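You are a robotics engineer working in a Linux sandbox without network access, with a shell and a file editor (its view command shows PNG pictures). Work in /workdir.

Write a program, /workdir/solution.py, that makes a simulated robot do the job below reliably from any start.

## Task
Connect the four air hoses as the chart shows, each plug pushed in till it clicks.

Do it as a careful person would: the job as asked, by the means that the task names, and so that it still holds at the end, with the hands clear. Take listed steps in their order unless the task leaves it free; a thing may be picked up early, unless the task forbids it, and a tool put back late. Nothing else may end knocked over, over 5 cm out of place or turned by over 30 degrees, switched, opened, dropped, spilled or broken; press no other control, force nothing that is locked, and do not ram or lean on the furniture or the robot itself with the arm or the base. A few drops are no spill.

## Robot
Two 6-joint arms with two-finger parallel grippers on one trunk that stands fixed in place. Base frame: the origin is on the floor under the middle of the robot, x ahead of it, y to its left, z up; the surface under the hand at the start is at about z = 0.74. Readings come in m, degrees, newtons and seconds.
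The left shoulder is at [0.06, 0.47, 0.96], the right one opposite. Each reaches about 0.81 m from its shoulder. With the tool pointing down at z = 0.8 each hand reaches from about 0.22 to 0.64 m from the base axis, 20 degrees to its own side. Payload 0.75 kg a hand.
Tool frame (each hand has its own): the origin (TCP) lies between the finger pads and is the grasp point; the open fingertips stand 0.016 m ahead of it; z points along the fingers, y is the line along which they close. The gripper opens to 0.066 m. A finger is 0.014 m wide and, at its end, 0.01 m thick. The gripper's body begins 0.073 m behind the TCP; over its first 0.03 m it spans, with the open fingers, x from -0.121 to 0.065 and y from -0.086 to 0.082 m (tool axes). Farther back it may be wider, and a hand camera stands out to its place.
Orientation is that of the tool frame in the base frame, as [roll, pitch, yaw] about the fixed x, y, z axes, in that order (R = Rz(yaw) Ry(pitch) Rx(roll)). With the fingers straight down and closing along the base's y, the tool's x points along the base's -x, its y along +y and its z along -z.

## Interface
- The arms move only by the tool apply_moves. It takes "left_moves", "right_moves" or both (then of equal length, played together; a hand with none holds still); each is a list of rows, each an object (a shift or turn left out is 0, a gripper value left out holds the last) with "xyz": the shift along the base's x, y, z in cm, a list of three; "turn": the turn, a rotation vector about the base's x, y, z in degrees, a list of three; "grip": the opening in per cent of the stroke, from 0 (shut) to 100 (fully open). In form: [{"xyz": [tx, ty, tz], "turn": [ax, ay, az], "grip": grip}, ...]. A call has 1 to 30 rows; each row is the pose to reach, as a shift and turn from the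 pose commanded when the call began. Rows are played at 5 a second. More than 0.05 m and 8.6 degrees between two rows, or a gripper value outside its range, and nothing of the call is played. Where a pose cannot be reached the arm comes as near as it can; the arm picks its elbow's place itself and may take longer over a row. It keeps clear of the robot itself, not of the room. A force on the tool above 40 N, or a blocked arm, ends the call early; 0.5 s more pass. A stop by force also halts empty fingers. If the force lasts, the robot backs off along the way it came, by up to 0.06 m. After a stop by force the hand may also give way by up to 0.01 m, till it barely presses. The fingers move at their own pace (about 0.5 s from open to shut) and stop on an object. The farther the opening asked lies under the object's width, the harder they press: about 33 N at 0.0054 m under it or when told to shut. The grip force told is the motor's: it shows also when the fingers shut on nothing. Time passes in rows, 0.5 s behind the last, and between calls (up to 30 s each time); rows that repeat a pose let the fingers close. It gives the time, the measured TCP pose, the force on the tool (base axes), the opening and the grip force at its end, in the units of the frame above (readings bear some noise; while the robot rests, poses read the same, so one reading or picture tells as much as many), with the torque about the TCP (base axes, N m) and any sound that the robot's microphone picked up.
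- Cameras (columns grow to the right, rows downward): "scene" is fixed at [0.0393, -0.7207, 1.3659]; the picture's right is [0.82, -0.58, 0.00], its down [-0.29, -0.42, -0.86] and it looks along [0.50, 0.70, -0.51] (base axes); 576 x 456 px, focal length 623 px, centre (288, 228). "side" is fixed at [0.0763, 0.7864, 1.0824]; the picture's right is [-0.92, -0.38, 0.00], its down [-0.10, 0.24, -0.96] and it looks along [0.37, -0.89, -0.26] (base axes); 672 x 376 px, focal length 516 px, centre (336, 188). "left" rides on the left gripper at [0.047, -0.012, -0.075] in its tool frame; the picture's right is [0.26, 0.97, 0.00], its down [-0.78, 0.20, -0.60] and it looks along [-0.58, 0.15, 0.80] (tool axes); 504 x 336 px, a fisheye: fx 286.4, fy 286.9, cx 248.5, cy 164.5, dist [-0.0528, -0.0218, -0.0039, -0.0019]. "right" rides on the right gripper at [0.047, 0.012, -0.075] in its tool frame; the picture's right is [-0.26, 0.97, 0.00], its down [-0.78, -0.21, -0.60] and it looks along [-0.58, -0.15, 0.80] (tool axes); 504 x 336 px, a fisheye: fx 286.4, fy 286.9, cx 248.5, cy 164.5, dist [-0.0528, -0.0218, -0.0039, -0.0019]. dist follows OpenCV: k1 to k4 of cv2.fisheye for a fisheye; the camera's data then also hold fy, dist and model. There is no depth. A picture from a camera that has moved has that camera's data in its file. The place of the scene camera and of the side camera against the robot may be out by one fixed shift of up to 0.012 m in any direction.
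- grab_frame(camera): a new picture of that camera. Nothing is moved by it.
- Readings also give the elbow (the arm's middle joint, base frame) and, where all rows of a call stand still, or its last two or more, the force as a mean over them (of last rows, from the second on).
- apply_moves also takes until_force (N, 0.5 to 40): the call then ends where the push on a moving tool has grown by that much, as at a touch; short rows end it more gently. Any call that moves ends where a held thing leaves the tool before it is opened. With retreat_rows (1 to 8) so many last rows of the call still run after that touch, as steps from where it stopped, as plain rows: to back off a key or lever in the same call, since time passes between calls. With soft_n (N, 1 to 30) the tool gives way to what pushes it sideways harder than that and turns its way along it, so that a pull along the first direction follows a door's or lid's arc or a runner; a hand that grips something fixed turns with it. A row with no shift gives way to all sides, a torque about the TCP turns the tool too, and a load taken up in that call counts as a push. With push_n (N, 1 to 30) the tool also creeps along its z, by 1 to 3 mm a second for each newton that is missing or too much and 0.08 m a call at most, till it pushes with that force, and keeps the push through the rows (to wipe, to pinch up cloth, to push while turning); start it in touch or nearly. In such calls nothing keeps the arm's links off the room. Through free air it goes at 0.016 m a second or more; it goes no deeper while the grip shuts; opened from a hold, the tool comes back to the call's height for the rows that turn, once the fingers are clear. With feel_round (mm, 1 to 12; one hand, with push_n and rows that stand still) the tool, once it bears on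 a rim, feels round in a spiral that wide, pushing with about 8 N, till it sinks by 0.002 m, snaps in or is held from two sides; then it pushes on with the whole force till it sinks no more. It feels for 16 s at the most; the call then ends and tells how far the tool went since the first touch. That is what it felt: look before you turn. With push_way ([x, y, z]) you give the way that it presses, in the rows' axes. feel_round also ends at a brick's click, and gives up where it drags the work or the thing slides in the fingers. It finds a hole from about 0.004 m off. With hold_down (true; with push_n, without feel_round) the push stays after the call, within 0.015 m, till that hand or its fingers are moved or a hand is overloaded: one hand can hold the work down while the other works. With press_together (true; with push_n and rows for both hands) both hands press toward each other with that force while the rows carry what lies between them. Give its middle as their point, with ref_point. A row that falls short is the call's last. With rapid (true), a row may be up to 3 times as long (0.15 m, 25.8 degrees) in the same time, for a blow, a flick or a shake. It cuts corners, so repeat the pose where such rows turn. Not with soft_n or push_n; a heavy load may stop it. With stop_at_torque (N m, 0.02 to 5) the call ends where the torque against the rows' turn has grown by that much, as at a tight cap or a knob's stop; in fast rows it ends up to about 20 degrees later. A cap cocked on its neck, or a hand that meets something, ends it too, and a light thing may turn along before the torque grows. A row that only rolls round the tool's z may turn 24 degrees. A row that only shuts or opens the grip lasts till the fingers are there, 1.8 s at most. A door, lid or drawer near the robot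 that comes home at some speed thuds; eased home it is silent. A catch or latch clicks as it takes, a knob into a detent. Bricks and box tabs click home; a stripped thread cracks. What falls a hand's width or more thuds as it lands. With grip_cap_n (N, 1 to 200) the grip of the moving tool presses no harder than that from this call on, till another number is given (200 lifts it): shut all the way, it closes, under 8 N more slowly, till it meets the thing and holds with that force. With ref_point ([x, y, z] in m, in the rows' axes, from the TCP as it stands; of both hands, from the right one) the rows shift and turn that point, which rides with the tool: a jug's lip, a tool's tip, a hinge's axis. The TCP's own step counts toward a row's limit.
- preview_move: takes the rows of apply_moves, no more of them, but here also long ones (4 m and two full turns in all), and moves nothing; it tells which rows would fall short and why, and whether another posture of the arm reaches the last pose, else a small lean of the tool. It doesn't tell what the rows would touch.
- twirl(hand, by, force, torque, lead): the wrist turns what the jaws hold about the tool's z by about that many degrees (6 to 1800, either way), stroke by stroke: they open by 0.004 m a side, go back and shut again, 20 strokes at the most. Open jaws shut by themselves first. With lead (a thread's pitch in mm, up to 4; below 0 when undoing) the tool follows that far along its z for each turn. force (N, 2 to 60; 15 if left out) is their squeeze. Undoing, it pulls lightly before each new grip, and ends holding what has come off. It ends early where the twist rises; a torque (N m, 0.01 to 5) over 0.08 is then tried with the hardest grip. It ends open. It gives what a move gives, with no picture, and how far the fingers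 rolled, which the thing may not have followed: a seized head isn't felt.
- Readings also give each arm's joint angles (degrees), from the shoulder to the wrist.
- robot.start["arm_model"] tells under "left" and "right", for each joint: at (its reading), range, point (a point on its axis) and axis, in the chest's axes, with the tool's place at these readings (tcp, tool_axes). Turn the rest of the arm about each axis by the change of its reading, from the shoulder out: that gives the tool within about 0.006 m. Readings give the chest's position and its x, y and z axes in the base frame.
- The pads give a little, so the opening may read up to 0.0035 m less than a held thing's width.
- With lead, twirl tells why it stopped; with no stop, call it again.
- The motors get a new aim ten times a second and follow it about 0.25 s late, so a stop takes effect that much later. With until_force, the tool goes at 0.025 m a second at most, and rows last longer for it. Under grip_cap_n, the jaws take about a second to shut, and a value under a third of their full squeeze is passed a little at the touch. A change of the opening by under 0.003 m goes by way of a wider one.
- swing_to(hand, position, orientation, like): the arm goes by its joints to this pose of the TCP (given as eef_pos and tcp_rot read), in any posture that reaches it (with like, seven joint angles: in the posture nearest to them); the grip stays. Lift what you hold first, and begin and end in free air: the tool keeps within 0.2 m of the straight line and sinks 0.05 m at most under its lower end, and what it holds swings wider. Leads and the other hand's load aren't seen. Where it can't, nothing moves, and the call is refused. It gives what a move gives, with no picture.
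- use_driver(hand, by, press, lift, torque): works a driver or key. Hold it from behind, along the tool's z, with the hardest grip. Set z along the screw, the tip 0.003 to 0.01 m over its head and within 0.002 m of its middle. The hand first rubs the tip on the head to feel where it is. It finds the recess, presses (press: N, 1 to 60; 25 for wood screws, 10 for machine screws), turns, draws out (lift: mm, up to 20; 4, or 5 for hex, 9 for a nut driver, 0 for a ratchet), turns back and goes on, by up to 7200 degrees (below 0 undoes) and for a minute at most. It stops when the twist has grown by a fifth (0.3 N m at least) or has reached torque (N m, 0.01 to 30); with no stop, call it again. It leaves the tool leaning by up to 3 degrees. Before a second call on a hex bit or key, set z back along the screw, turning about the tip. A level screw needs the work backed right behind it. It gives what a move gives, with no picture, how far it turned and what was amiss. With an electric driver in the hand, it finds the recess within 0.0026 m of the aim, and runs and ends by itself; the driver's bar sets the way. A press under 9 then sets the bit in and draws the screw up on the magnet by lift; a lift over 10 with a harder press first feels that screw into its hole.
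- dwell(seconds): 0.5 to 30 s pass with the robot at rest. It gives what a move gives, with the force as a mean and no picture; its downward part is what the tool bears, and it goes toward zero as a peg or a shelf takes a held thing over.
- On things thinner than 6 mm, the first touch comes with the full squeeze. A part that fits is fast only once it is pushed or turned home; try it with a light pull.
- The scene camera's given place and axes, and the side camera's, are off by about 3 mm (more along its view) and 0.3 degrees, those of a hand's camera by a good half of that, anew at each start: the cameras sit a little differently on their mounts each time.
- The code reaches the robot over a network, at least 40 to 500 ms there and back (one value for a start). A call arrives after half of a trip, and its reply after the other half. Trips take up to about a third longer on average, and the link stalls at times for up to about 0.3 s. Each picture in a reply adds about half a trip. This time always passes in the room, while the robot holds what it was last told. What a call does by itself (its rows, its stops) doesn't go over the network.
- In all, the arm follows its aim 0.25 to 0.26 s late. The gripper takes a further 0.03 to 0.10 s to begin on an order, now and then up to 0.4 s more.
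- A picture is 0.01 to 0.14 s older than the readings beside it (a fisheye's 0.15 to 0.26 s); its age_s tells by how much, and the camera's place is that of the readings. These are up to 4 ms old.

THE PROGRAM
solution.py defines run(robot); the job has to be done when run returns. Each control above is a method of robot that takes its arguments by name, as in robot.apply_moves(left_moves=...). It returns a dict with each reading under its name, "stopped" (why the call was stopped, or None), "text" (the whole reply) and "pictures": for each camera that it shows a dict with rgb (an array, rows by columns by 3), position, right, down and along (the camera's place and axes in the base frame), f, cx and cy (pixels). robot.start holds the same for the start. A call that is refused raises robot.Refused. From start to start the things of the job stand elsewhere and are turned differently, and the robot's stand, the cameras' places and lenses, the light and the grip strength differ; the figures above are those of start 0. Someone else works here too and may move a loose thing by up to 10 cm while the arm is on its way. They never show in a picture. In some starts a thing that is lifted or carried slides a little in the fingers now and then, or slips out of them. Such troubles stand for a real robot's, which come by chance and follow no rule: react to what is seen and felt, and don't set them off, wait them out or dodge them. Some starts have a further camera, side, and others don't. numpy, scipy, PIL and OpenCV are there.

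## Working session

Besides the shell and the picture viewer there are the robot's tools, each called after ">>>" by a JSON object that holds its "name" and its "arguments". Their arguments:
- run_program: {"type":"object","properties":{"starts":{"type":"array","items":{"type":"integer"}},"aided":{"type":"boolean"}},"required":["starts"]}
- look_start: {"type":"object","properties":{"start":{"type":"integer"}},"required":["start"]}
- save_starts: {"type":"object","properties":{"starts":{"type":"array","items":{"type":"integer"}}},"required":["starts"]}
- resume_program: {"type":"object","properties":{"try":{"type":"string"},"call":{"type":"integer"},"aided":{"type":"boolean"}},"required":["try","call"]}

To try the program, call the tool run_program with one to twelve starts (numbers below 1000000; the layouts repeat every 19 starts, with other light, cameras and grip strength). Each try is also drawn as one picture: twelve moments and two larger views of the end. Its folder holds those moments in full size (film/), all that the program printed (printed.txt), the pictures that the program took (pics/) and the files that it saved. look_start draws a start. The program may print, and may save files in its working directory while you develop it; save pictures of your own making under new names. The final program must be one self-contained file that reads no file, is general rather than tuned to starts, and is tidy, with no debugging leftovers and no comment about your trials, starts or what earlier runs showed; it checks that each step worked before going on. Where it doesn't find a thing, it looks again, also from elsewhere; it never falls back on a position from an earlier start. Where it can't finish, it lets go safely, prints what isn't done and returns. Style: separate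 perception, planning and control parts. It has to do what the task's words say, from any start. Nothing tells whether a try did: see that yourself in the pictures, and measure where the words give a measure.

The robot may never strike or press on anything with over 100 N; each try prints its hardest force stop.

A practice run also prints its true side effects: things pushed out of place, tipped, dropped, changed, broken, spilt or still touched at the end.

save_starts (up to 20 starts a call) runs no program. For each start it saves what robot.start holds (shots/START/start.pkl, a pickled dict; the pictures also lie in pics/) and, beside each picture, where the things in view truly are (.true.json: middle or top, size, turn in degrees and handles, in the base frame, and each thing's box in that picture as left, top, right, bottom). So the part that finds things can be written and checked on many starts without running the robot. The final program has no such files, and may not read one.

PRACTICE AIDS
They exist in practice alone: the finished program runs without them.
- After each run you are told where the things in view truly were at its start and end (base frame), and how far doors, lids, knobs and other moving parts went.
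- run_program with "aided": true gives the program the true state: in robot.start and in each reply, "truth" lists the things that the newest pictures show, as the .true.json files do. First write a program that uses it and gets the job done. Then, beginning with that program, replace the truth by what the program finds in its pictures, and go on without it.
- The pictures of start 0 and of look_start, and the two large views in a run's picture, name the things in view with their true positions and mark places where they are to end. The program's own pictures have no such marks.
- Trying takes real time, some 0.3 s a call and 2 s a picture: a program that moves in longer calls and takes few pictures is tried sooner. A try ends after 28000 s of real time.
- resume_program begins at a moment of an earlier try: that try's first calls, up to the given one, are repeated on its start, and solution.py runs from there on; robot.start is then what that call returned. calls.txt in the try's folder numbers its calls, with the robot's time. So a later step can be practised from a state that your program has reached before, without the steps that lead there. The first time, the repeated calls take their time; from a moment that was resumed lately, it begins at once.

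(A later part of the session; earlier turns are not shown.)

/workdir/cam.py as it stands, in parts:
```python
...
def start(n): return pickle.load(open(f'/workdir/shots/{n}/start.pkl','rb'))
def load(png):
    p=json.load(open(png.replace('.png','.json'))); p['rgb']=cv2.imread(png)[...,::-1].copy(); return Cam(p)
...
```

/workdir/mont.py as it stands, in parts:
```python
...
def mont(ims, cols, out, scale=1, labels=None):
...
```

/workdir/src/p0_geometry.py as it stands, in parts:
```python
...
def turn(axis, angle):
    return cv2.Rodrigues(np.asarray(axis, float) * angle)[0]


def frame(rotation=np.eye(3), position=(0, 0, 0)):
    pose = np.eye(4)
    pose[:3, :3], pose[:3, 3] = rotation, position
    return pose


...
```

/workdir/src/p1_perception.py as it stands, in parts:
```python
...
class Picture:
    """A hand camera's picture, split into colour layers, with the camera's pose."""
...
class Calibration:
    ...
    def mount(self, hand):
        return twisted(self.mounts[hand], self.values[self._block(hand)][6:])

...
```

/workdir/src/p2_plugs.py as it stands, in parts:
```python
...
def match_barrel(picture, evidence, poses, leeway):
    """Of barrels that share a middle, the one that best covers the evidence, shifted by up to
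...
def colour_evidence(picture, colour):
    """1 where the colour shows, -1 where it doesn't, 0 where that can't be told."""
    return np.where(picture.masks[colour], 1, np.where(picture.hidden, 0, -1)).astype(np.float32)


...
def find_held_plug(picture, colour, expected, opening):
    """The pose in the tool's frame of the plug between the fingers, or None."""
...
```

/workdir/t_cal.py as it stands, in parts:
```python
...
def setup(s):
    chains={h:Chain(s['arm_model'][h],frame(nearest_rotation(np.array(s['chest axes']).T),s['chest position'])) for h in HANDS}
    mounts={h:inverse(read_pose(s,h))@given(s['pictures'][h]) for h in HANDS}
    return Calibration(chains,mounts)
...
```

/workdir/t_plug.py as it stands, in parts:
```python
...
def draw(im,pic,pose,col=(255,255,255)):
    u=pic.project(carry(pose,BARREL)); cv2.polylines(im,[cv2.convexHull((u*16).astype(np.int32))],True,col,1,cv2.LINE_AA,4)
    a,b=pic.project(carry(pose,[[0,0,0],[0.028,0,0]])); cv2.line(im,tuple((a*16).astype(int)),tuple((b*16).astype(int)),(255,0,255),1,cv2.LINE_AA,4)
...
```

View /workdir/v/a.png

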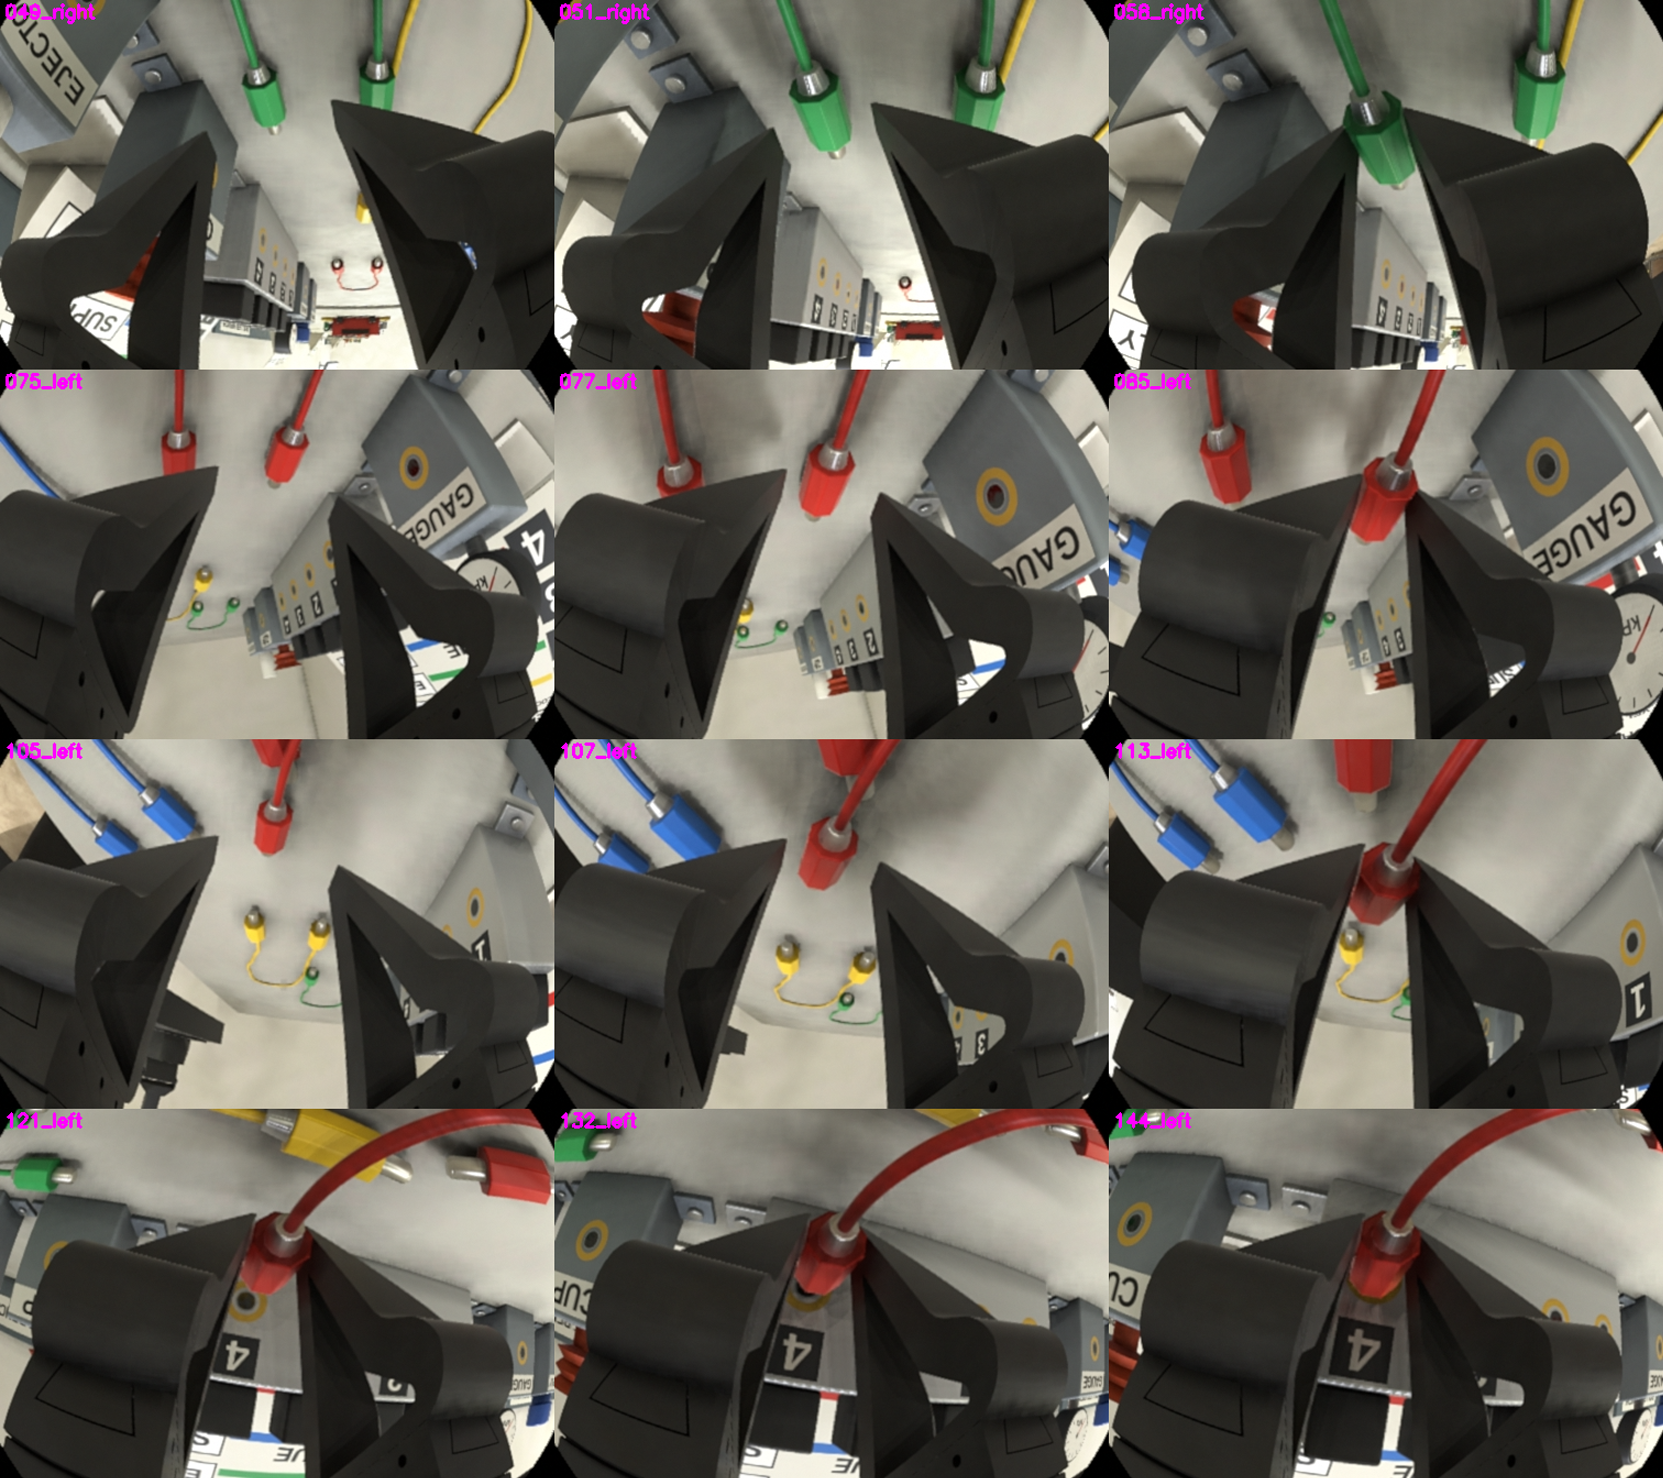

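```bash
cd /workdir && wc -l src/*.py && cat > t_held.py <<'EOF'
from t_plug import *
import json
def loadpic(f):
    p=json.load(open(f.replace('.png','.json'))); p['rgb']=cv2.imread(f)[...,::-1].copy(); return p
s=pickle.load(open('shots/1/start.pkl','rb')); cal=setup(s)
ims=[]
for f,c,w,z,lean in (('058_right','green',0.016,0.0145,22),('085_left','red',0.0164,0.0176,28),('113_left','red',0.0155,0.0095,35),('144_left','red',0.0155,0.007,35)):
    p=loadpic(f'runs/006_start1/pics/{f}.png'); h=f.split('_')[1]
    pic=Picture(p,cal.mount(h),np.eye(4),w)
    exp=frame(turn(Y,np.radians(180+lean)),(0,0,z))
    poses = [pic.tool @ frame(turn(Y, pitch) @ exp[:3, :3], exp[:3, 3]) for pitch in np.radians(np.arange(-40, 41, 8))]
    pose,mid,cov=match_barrel(pic, colour_evidence(pic, c), poses, 35); print(f,cov,mid)
    held=find_held_plug(pic,c,exp,w); print(held)
    im=p['rgb'][...,::-1].copy(); im2=im.copy(); im2[pic.masks[c]]=(255,0,255); im2[pic.hidden]=(90,0,90)
    im3=cv2.cvtColor(np.clip(pic.layers[c]*500+60,0,255).astype(np.uint8),cv2.COLOR_GRAY2BGR)
    if held is not None: draw(im,pic,held)
    ims+=[i[50:200,170:340] for i in (im,im2,im3)]
mont(ims,6,'v/a.png',1.6)
EOF
python3 t_held.py
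```

```text
   47 src/dev.py
  200 src/p0_geometry.py
  345 src/p1_perception.py
  236 src/p2_plugs.py
  281 src/p4_planning.py
  294 src/p5_control.py
  106 src/p6_job.py
 1509 total
058_right 1.042575011416473 [249.2  126.67]
None
085_left 1.0390579771323813 [247.06 119.3 ]
[[-0.89 -0.03 -0.45 -0.  ]
 [-0.03  1.    0.    0.  ]
 [ 0.45  0.01 -0.9   0.02]
 [ 0.    0.    0.    1.  ]]
113_left 0.9907903506972928 [247.89 133.13]
[[-0.8  -0.01 -0.6  -0.  ]
 [-0.01  1.   -0.    0.  ]
 [ 0.6   0.01 -0.8   0.01]
 [ 0.    0.    0.    1.  ]]
144_left 0.8823198286088911 [246.83 138.79]
[[-0.85  0.01 -0.53 -0.  ]
 [ 0.01  1.    0.    0.  ]
 [ 0.53 -0.01 -0.85  0.01]
 [ 0.    0.    0.    1.  ]]
```

View /workdir/v/a.png

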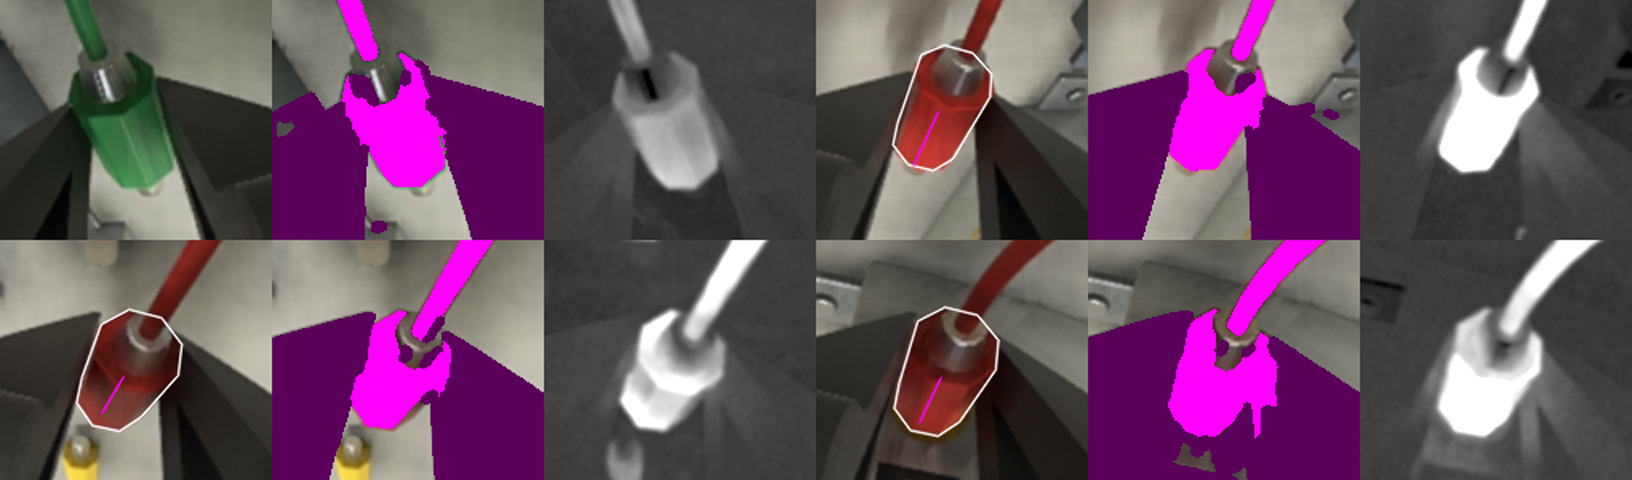

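```bash
cd /workdir && ls && cat build.sh && wc -l src/* && cat src/p0_geometry.py
```

```text
__pycache__
an1.py
an2.py
an3.py
an4.py
an5.py
an6.py
an7.py
an8.py
ba.pkl
base_exp.py
build.sh
cam.py
err.pkl
init.pkl
kin.py
mont.py
pics
runs
shots
solution.py
src
start0
t_cal.py
t_held.py
t_kin.py
t_plan.py
t_plug.py
v
#!/bin/bash
cd /workdir/src
if [ "$1" = final ]; then cat p?_*.py > ../solution.py; else cat p?_*.py dev.py > ../solution.py; fi
python3 -m py_compile ../solution.py && wc -l ../solution.py
   47 src/dev.py
  200 src/p0_geometry.py
  345 src/p1_perception.py
  236 src/p2_plugs.py
  281 src/p4_planning.py
  294 src/p5_control.py
  106 src/p6_job.py
 1509 total
"""Connects four air hoses between a valve block and four devices, as the hose chart shows.

Geometry    frames, arm kinematics and the measures of plugs, fixture and gripper
Perception  finds fixture, chart and plugs in the hand cameras and calibrates the arms on the way
Planning    chooses the next plug, the arm, the grasp and, where needed, a place to hand it over
Control     moves the soft arms precisely, picks, lays down and inserts plugs
Job         repeats look, plan and act until every plug is seen to be home

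Lengths are in metres, angles in radians unless a name says otherwise, poses are 4 x 4 matrices.
"""
import functools
import itertools
from dataclasses import dataclass

import cv2
import numpy as np
from scipy.ndimage import map_coordinates
from scipy.optimize import linear_sum_assignment
from scipy.spatial.transform import Rotation

# ======================================================================================
# Geometry
# ======================================================================================

HANDS = ("left", "right")
SIDE = {"left": 1, "right": -1}
COLOURS = ("red", "yellow", "green", "blue")
X, Y, Z = np.eye(3)

TABLE_Z = 0.74

# Plug frame: origin in the middle of the eight-sided barrel, x toward the nipple.
BARREL_RADIUS = 0.008
BARREL_HALF = 0.014
PLUG_TIP = 0.028
PLUG_TAIL = -0.022
HOSE_LENGTH = 0.45

# Fixture frame: origin on the common face, in the middle of the row of ports; x points inward.
PORT_HEIGHT = 0.04
PORT_Y = np.array([0.285, 0.172, 0.066, 0.022, -0.022, -0.066, -0.172, -0.285])
VALVE_PORTS = (2, 3, 4, 5)
DEVICE_PORTS = (0, 1, 6, 7)
RING_RADII = (0.0104, 0.00655, 0.0042)
NUMBER_PLATE = (0.00975, 0.0172, 0.0372)
NAME_PLATE = (0.0289, 0.0193, 0.0364)
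FIXTURE_BOXES = np.array(
    [[(0.0, -0.088, -0.04), (0.045, 0.088, 0.04)], [(0.005, -0.082, 0.04), (0.04, 0.082, 0.07)]]
    + [[(0.0, y - 0.03, -0.04), (0.045, y + 0.03, 0.04)] for y in PORT_Y[list(DEVICE_PORTS)]]
    + [[(front, PORT_Y[port] - half, 0.04), (0.042, PORT_Y[port] + half, top)]
       for port, front, half, top in ((0, 0.002, 0.02, 0.082), (1, 0.008, 0.028, 0.108),
                                      (6, 0.002, 0.02, 0.082), (7, 0.01, 0.012, 0.087))])

# Tool frame: sections of a finger as (z, half width in x, thickness in y).
FINGER_SECTIONS = ((0.016, 0.006, 0.002), (-0.012, 0.014, 0.014), (-0.032, 0.022, 0.025),
                   (-0.05, 0.028, 0.029), (-0.073, 0.021, 0.029))
HAND_BOXES = np.array([[(-0.02, -0.08, -0.099), (0.02, 0.08, -0.073)],
                       [(-0.042, -0.021, -0.135), (0.01, 0.021, -0.099)],
                       [(-0.121, -0.021, -0.137), (-0.068, 0.021, -0.095)],
                       [(0.04, -0.035, -0.095), (0.065, 0.035, -0.072)],
                       [(-0.04, -0.04, -0.22), (0.04, 0.04, -0.135)]])
FULL_OPENING = 0.066


def turn(axis, angle):
    return cv2.Rodrigues(np.asarray(axis, float) * angle)[0]


def frame(rotation=np.eye(3), position=(0, 0, 0)):
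    pose = np.eye(4)
    pose[:3, :3], pose[:3, 3] = rotation, position
    return pose


def inverse(pose):
    return frame(pose[:3, :3].T, -pose[:3, :3].T @ pose[:3, 3])


def carry(pose, points):
    return np.asarray(points) @ pose[:3, :3].T + pose[:3, 3]


def moved(pose, shift):
    """The pose shifted along the axes that it is given in."""
    return frame(pose[:3, :3], pose[:3, 3] + shift)


def twisted(pose, twist):
    """The pose shifted and turned (rotation vector) along its own axes."""
    return pose @ frame(turn(twist[3:6], 1.0), twist[:3])


def twist_between(first, second):
    step = inverse(first) @ second
    return np.r_[step[:3, 3], Rotation.from_matrix(step[:3, :3]).as_rotvec()]


def distance(first, second):
    return np.linalg.norm(first[:3, 3] - second[:3, 3])


def heading(pose):
    return np.arctan2(pose[1, 0], pose[0, 0])


def unit(vectors):
    return vectors / np.linalg.norm(vectors, axis=-1, keepdims=True)


def nearest_rotation(matrix):
    left, _, right = np.linalg.svd(matrix)
    return left @ right


def angle_about(axis, first, second):
    return np.arctan2(np.linalg.det([axis, first, second]),
                      first @ second - (axis @ first) * (axis @ second))


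def tool_axes(yaw, lean, roll=0.0):
    """Fingers down, leaning toward the heading yaw, the hand rolled about that heading."""
    return turn(Z, yaw) @ turn(X, roll) @ turn(Y, -lean) @ np.diag([-1.0, 1.0, -1.0])


def lying_pose(x, y, yaw):
    """A plug that lies flat on the table."""
    return frame(turn(Z, yaw), (x, y, TABLE_Z + BARREL_RADIUS))


def port_pose(fixture, port, gap=0.0, roll=0.0):
    """A plug on a port's axis, its barrel this far from the face."""
    return fixture @ frame(turn(X, roll), (-BARREL_HALF - gap, PORT_Y[port], 0))


def prism(radius, start, end):
    """The corners of an eight-sided rod along x."""
    angles = np.pi / 8 + np.arange(8) * np.pi / 4
    ring = np.c_[np.zeros(8), np.cos(angles), np.sin(angles)] * radius / np.cos(np.pi / 8)
    return np.vstack([ring + start * X, ring + end * X])


BARREL = prism(BARREL_RADIUS, -BARREL_HALF, BARREL_HALF)
NIPPLE = prism(0.004, BARREL_HALF, PLUG_TIP)


def finger_sections(opening, side):
    """The four corners of each cross-section of one finger, from the tip back."""
    return np.array([[(x * half, side * (opening / 2 + y * thick), z)
                      for x, y in ((1, 0), (1, 1), (-1, 1), (-1, 0))]
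                     for z, half, thick in FINGER_SECTIONS])


class Chain:
    """Kinematics of a six-joint arm with a spherical wrist."""

    JOINTS = [0, 1, 3, 4, 5, 6]

    def __init__(self, model, chest):
        angles = np.radians(model["at"])[self.JOINTS]
        self.limits = np.radians(model["range"])[self.JOINTS]
        self.axes = unit(np.array(model["axis"])[self.JOINTS]) @ chest[:3, :3].T
        self.points = carry(chest, np.array(model["point"])[self.JOINTS])
        self.tool = chest @ frame(nearest_rotation(np.array(model["tool_axes"]).T), model["tcp"])
        self.ahead = turn(self.axes[0], -angles[0]) @ (self.points[4] - self.points[1])
        self.tool, self.axes, self.points = self.posture(-angles)
        self.wrist = carry(inverse(self.tool), self.points[4])

    def posture(self, angles):
        """The tool's pose, and each joint's axis and a point on it."""
        rotation, shift, axes, points = np.eye(3), np.zeros(3), [], []
        for axis, point, angle in zip(self.axes, self.points, angles):
            axes.append(rotation @ axis)
            points.append(rotation @ point + shift)
            rotation = rotation @ turn(axis, angle)
            shift = points[-1] - rotation @ point
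        return frame(rotation, shift) @ self.tool, np.array(axes), np.array(points)

    def forward(self, angles):
        return self.posture(angles)[0]

    def solve(self, pose):
        """Joint angles for a tool pose, elbow up and wrist bent down; stretched if out of reach."""
        axes, points = self.axes, self.points
        reach = carry(pose, self.wrist) - points[1]
        upper, fore = points[2] - points[1], points[4] - points[2]
        cosine = ((reach @ reach - upper @ upper - fore @ fore)
                  / (2 * np.linalg.norm(upper) * np.linalg.norm(fore)))
        elbow = np.arccos(np.clip(cosine, -1, 1)) - angle_about(axes[2], upper, fore)
        waist = angle_about(axes[0], self.ahead, reach)
        shoulder = angle_about(axes[1], upper + turn(axes[2], elbow) @ fore,
                               turn(axes[0], -waist) @ reach)
        arm = turn(axes[0], waist) @ turn(axes[1], shoulder) @ turn(axes[2], elbow)
        rest = arm.T @ pose[:3, :3] @ self.tool[:3, :3].T
        bend = np.arccos(np.clip(axes[5] @ rest @ axes[5], -1, 1))
        forearm = angle_about(axes[3], turn(axes[4], bend) @ axes[5], rest @ axes[5])
        rest = (turn(axes[3], forearm) @ turn(axes[4], bend)).T @ rest
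        spin = angle_about(axes[5], axes[4], rest @ axes[4])
        return np.array([waist, shoulder, elbow, forearm, bend, spin])
```

```bash
cd /workdir && cat src/p1_perception.py
```

```text
# ======================================================================================
# Perception
# ======================================================================================

def sample(image, pixels):
    return map_coordinates(image, [pixels[..., 1], pixels[..., 0]], order=1, mode="nearest")


def grown(mask, pixels):
    disc = cv2.getStructuringElement(cv2.MORPH_ELLIPSE, (2 * pixels + 1, 2 * pixels + 1))
    return cv2.dilate(mask.astype(np.uint8), disc) > 0


def fill_hull(image, pixels):
    hull = cv2.convexHull(np.round(pixels * 16).astype(np.int32))
    cv2.fillConvexPoly(image, hull, 1, shift=4)
    return image


class Picture:
    """A hand camera's picture, split into colour layers, with the camera's pose."""

    def __init__(self, data, camera, tool, opening):
        self.camera, self.tool = camera, tool
        self.focal = np.array([data["f"], data.get("fy", data["f"])])
        self.centre = np.array([data["cx"], data["cy"]])
        self.distortion = np.r_[np.asarray(data["dist"])[::-1], 1.0]
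        self.shape = data["rgb"].shape[:2]
        self._split_colours(data["rgb"].astype(np.float32))
        self.hidden = self._fingers(opening)

    def _split_colours(self, rgb):
        grey = rgb.mean(axis=2)
        bright = grey > 0.7 * np.percentile(grey, 90)
        rgb = cv2.GaussianBlur(rgb / np.median(rgb[bright], axis=0).astype(np.float32), (0, 0), 0.7)
        red, green, blue = np.moveaxis(rgb, 2, 0)
        self.layers = {"red": red - np.maximum(green, blue),
                       "yellow": np.minimum(red, green) - blue - np.abs(red - green) / 2,
                       "green": green - np.maximum(red, blue),
                       "blue": blue - red,
                       "brass": (red + green) / 2 - blue,
                       "light": rgb.mean(axis=2),
                       "dark": -rgb.mean(axis=2)}
        self.value = rgb.max(axis=2)
        purity = {"red": 0.33, "yellow": 0.3, "green": 0.2, "blue": 0.42}
        self.masks = {colour: self.layers[colour] > purity[colour] * (self.value + 0.08)
                      for colour in COLOURS}
        self.traces = {colour: self.layers[colour] > 0.6 * purity[colour] * (self.value + 0.08)
                       for colour in COLOURS}

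    def _fingers(self, opening):
        region = np.zeros(self.shape, np.uint8)
        for side in (-1, 1):
            sections = carry(self.tool, finger_sections(opening, side))
            steps = np.concatenate([np.linspace(a, b, 4) for a, b in zip(sections, sections[1:])])
            for pair in zip(steps, steps[1:]):
                fill_hull(region, self.project(np.vstack(pair)))
        dark = cv2.morphologyEx((self.value < 0.45).astype(np.uint8), cv2.MORPH_OPEN, np.ones((2, 2)))
        coloured = np.any(list(self.masks.values()), axis=0)
        return grown(grown(region, 14) & (dark > 0) & ~coloured, 2)

    def project(self, points):
        local = (np.asarray(points) - self.camera[:3, 3]) @ self.camera[:3, :3]
        radius = np.maximum(np.hypot(local[..., 0], local[..., 1]), 1e-9)
        angle = np.minimum(np.arctan2(radius, local[..., 2]), 1.35)
        scale = angle * np.polyval(self.distortion, angle ** 2) / radius
        return local[..., :2] * scale[..., None] * self.focal + self.centre

    def rays(self, pixels):
        flat = (np.asarray(pixels) - self.centre) / self.focal
        radius = angle = np.maximum(np.linalg.norm(flat, axis=-1, keepdims=True), 1e-9)
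        for _ in range(10):
            angle = np.minimum(radius / np.polyval(self.distortion, angle ** 2), 1.35)
        local = np.concatenate([flat / radius * np.sin(angle), np.cos(angle)], axis=-1)
        return local @ self.camera[:3, :3].T

    def on_level(self, pixels, height):
        """Where the pixels' rays meet a level plane; far away if they miss it."""
        rays = self.rays(pixels)
        return self.camera[:3, 3] + rays * (height - self.camera[2, 3]) / np.minimum(rays[..., 2:], -0.02)

    def range_to(self, points):
        return np.linalg.norm(np.asarray(points) - self.camera[:3, 3], axis=-1)

    def shows(self, pixels, border=4):
        """Which pixels lie in the picture and are not hidden."""
        size = np.array(self.shape[::-1])
        inside = np.all((pixels >= border) & (pixels <= size - 1 - border), axis=-1)
        cells = np.clip(np.round(pixels).astype(int), 0, size - 1)
        return inside & ~self.hidden[cells[..., 1], cells[..., 0]]

    def silhouette(self, points):
        return fill_hull(np.zeros(self.shape, np.uint8), self.project(points)) > 0

    def flattened(self, image, points):
        """The image resampled on a grid of points."""
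        pixels = self.project(points).astype(np.float32)
        return cv2.remap(image.astype(np.float32), pixels[..., 0], pixels[..., 1], cv2.INTER_LINEAR)


# --- fitting models to edges ----------------------------------------------------------

@dataclass
class Fit:
    pose: np.ndarray
    information: np.ndarray
    edges: int
    support: float


def find_edges(layer, pixels, normals, reach):
    """Offset along each normal and steepness of the nearest place where the layer falls off."""
    steps = np.arange(-reach - 1, reach + 1.01, 0.5)
    profile = sample(layer, pixels[:, None] + steps[None, :, None] * normals[:, None])
    fall, steps = profile[:, :-2] - profile[:, 2:], steps[1:-1]
    rows = np.arange(len(pixels))
    best = (fall * np.exp(-0.6 * (steps / reach) ** 2))[:, 1:-1].argmax(axis=1) + 1
    for _ in range(2):
        climb = np.sign(fall[rows, best + 1] - fall[rows, best - 1]).astype(int)
        higher = fall[rows, best + climb] > fall[rows, best]
        best = np.clip(best + climb * higher, 1, len(steps) - 2)
    before, peak, after = (fall[rows, best + shift] for shift in (-1, 0, 1))
    offset = steps[best] + 0.25 * (before - after) / np.minimum(before - 2 * peak + after, -1e-6)
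    return offset, peak * ((peak >= before) & (peak >= after))


def fit_outline(picture, outline, expected, spread, reaches, start=None):
    """The pose at which a model's outline meets the picture's edges.

    outline(pose) gives points in the model's frame, their outward normals in the picture and
    the layers that they show in. spread is the covariance of the twist from the expected pose.
    A seventh unknown takes up the swelling of outlines by blur.
    """
    prior = np.zeros((7, 7))
    prior[:6, :6], prior[6, 6] = np.linalg.inv(spread), 1 / 0.25 ** 2
    state = np.r_[np.zeros(6) if start is None else twist_between(expected, start), 0.0]
    for reach in reaches:
        points, normals, layers = outline(twisted(expected, state))
        pixels = picture.project(carry(twisted(expected, state), points))
        offsets, steepness = np.zeros((2, len(points)))
        for name in set(layers):
            rows = layers == name
            offsets[rows], steepness[rows] = find_edges(picture.layers[name], pixels[rows],
                                                        normals[rows], reach)
        found = steepness > 0.035
        if found.sum() < 8:
            return None
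        points, normals = points[found], normals[found]
        targets = pixels[found] + offsets[found, None] * normals

        def misses(trial):
            seen = picture.project(carry(twisted(expected, trial), points))
            return ((seen - targets) * normals).sum(axis=1) + trial[6]

        slopes = np.array([misses(state + 1e-5 * step) - misses(state) for step in np.eye(7)]).T / 1e-5
        for _ in range(4):
            miss = misses(state)
            weights = 1 / (1 + (miss / (0.25 * reach)) ** 2) / max(0.6, 0.3 * reach) ** 2
            data = (slopes.T * weights) @ slopes
            state = state - np.linalg.solve(data + prior, slopes.T @ (weights * miss) + prior @ state)
    edges = int((np.abs(misses(state)) < 1).sum())
    information = data[:6, :6] - np.outer(data[6, :6], data[6, :6]) / (data[6, 6] + prior[6, 6])
    return Fit(twisted(expected, state), information, edges, edges / len(found))


# --- the fixture ----------------------------------------------------------------------

def face_edges():
    """Points on the edges of the ports and plates: place, outward direction, layer and port."""
    angles = np.arange(20) * np.pi / 10
    circle = np.c_[np.zeros(20), np.cos(angles), np.sin(angles)]
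    edges = []
    for port, centre in enumerate(np.outer(PORT_Y, Y)):
        for radius, sign, layer in zip(RING_RADII, (1, -1, 1), ("brass", "brass", "dark")):
            edges += [(centre + radius * way, sign * way, layer, port) for way in circle]
        (half, low, high), layer = (NAME_PLATE, "light") if port in DEVICE_PORTS else (NUMBER_PLATE, "dark")
        for y in np.linspace(-0.8 * half, 0.8 * half, 10):
            edges += [(centre + (0, y, low), -Z, layer, port), (centre + (0, y, high), Z, layer, port)]
        for z in np.linspace(low + 0.003, high - 0.003, 5):
            edges += [(centre + (0, -half, z), -Y, layer, port), (centre + (0, half, z), Y, layer, port)]
    return [np.array(column) for column in zip(*edges)]


FACE_EDGES = face_edges()


def fit_face(picture, expected, spread, taken, start=None):
    """The fixture's pose by the edges of its free ports and of its plates."""
    points, outward, layers, ports = FACE_EDGES
    usable = ~(np.isin(ports, list(taken)) & (points[:, 2] < 0.012))
    hoses = grown(picture.masks["red"] | picture.masks["green"] | picture.masks["blue"], 2)

    def outline(pose):
        pixels = picture.project(carry(pose, points))
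        along = picture.project(carry(pose, points + 0.001 * np.cross(outward, X))) - pixels
        out = picture.project(carry(pose, points + 0.001 * outward)) - pixels
        normals = unit(along[:, ::-1] * (1, -1) + 1e-9)
        scale = (normals * out).sum(axis=1)
        normals *= np.sign(scale)[:, None]
        keep = (usable & (np.abs(scale) > np.where(points[:, 2] < 0.012, 0.65, 0.4))
                & picture.shows(pixels + 2 * normals) & picture.shows(pixels - 2 * normals)
                & (sample(hoses.astype(np.float32), pixels) == 0))
        return points[keep], normals[keep], layers[keep]

    return fit_outline(picture, outline, expected, spread, (5, 3, 2, 2), start)


def find_rings(picture, near):
    """Pixels of brass rings, looked for on an upright plane through the point near."""
    ys, zs = np.meshgrid(np.arange(-0.55, 0.55, 0.001), np.arange(-0.08, 0.08, 0.001))
    grid = near + np.dstack([np.zeros_like(ys), ys, zs])
    brass = picture.flattened(picture.layers["brass"] / (picture.layers["light"] + 0.12), grid)
    best = np.zeros_like(brass)
    for scale in (0.7, 0.85, 1.0, 1.2):
        half = int(14 * scale)
        radius = np.hypot(*np.mgrid[-half:half + 1, -half:half + 1]) / scale
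        ring = cv2.GaussianBlur(((radius > 6) & (radius < 10)).astype(np.float32), (0, 0), 1.2)
        ring -= ring.mean()
        padded = cv2.copyMakeBorder(brass, half, half, half, half, cv2.BORDER_CONSTANT)
        contrast = cv2.matchTemplate(padded, ring, cv2.TM_CCORR) / (ring ** 2).sum()
        best = np.maximum(best, cv2.matchTemplate(padded, ring, cv2.TM_CCOEFF_NORMED) * (contrast > 0.12))
    peaks = (best == cv2.dilate(best, np.ones((15, 15)))) & (best > 0.62)
    return picture.project(grid[peaks])


def match_rings(picture, expected, spread, needed):
    """A rough pose of the fixture from the pattern of its rings, and how many rings agree."""
    rings = find_rings(picture, expected[:3, 3])
    prior = np.linalg.inv(spread)
    ports = np.outer(PORT_Y, Y)

    def seen(twist):
        return picture.project(carry(twisted(expected, twist), ports))

    def adjust(twist, port_rows, ring_rows):
        for _ in range(3):
            base = seen(twist)[port_rows]
            slopes = np.array([(seen(twist + 1e-5 * step)[port_rows] - base).ravel()
                               for step in np.eye(6)]).T / 1e-5
            miss = (base - rings[ring_rows]).ravel()
            twist = twist - np.linalg.solve(slopes.T @ slopes + prior, slopes.T @ miss + prior @ twist)
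        return twist

    best, best_score = None, -np.inf
    for port, ring in itertools.product(range(len(ports)), range(len(rings))):
        twist, port_rows = adjust(np.zeros(6), [port], [ring]), []
        if twist @ prior @ twist > 16:
            continue
        for allowance in (0.2, 0.15, 0.08, 0.0):
            gaps = np.linalg.norm(seen(twist)[:, None] - rings[None], axis=2)
            apart = np.linalg.norm(seen(twist) - rings[ring], axis=1)
            limit = 3 + allowance * apart * (apart < 80 if allowance == 0.2 else 1)
            port_rows = np.flatnonzero((gaps.min(axis=1) < limit)
                                       & (gaps.argmin(axis=0)[gaps.argmin(axis=1)] == np.arange(len(ports))))
            if len(port_rows):
                twist = adjust(twist, port_rows, gaps.argmin(axis=1)[port_rows])
        score = len(port_rows) - 0.1 * twist @ prior @ twist
        if len(port_rows) >= needed and score > best_score:
            best, best_score = twisted(expected, twist), score
    return best


class Calibration:
    """The arms' joint offsets, the cameras' mounts and the fixture's place, from views of its face.

    The unknowns are, for each hand, six joint offsets and a twist of the camera, and then the
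    fixture's x, y, height above its usual one, and yaw.
    """

    ARM_SPREAD = np.r_[np.radians([2, 2, 2, 3, 3, 3]), 0.0015, 0.0015, 0.002, np.radians([0.25] * 3)]
    FIXTURE_SPREAD = np.array([0.06, 0.12, 0.001, np.radians(3)])
    FIXTURE_GUESS = np.array([0.53, 0.0, 0.0, 0.0])
    VIEW_SPREAD = np.r_[[0.0004] * 3, np.radians([0.15] * 3)]

    def __init__(self, chains, mounts):
        self.chains, self.mounts = chains, mounts
        self.prior = np.diag(np.r_[self.ARM_SPREAD, self.ARM_SPREAD, self.FIXTURE_SPREAD] ** -2.0)
        self.values = np.zeros(28)
        self.covariance = np.linalg.inv(self.prior)
        self.views = []

    @staticmethod
    def _block(hand):
        return slice(12 * HANDS.index(hand), 12 * HANDS.index(hand) + 12)

    def offsets(self, hand):
        return self.values[self._block(hand)][:6]

    def mount(self, hand):
        return twisted(self.mounts[hand], self.values[self._block(hand)][6:])

    def tool(self, hand, joints):
        """The true pose of the tool at these joint readings."""
        return self.chains[hand].forward(joints + self.offsets(hand))

    def joints(self, hand, pose):
        """The joint readings at which the tool truly has this pose."""
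        return self.chains[hand].solve(pose) - self.offsets(hand)

    @property
    def fixture(self):
        x, y, lift, yaw = self.FIXTURE_GUESS + self.values[24:]
        return frame(turn(Z, yaw), (x, y, TABLE_Z + PORT_HEIGHT + lift))

    def count(self, hand):
        return sum(view[0] == hand for view in self.views)

    def _predict(self, hand, joints):
        """The fixture as the camera should see it, its slopes by the unknowns, and a view's noise."""
        tool, axes, points = self.chains[hand].posture(joints + self.offsets(hand))
        camera, fixture = tool @ self.mount(hand), self.fixture
        local = inverse(fixture)
        eye = local @ camera
        axes, points = axes @ local[:3, :3].T, carry(local, points)
        by_joints = np.c_[np.cross(points, axes), axes].T
        by_camera = np.block([[eye[:3, :3], np.cross(eye[:3, 3], eye[:3, :3].T).T],
                              [np.zeros((3, 3)), eye[:3, :3]]])
        slopes = np.zeros((6, 28))
        slopes[:, self._block(hand)] = -np.c_[by_joints, by_camera]
        slopes[:3, 24:27], slopes[5, 27] = local[:3, :3], 1
        noise = by_camera @ np.diag(self.VIEW_SPREAD ** 2) @ by_camera.T
        return inverse(camera) @ fixture, slopes, noise

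    def spread(self, hand, joints):
        """The covariance of the fixture's pose as seen from these joint readings."""
        _, slopes, noise = self._predict(hand, joints)
        return slopes @ self.covariance @ slopes.T + noise

    def add_view(self, hand, joints, seen, information):
        """Take in a fit of the fixture (pose in the camera's frame) and solve anew."""
        self.views.append((hand, joints, seen, information))
        for _ in range(3):
            normal, pull = self.prior.copy(), self.prior @ self.values
            for view_hand, view_joints, view_seen, view_information in self.views:
                predicted, slopes, noise = self._predict(view_hand, view_joints)
                miss = twist_between(view_seen, predicted)
                weight = view_information @ np.linalg.inv(np.eye(6) + noise @ view_information)
                if len(self.views) > 6:
                    weight = weight / (1 + miss @ weight @ miss / 40)
                normal += slopes.T @ weight @ slopes
                pull += slopes.T @ weight @ miss
            self.values = self.values - np.linalg.solve(normal, pull)
        self.covariance = np.linalg.inv(normal)
```

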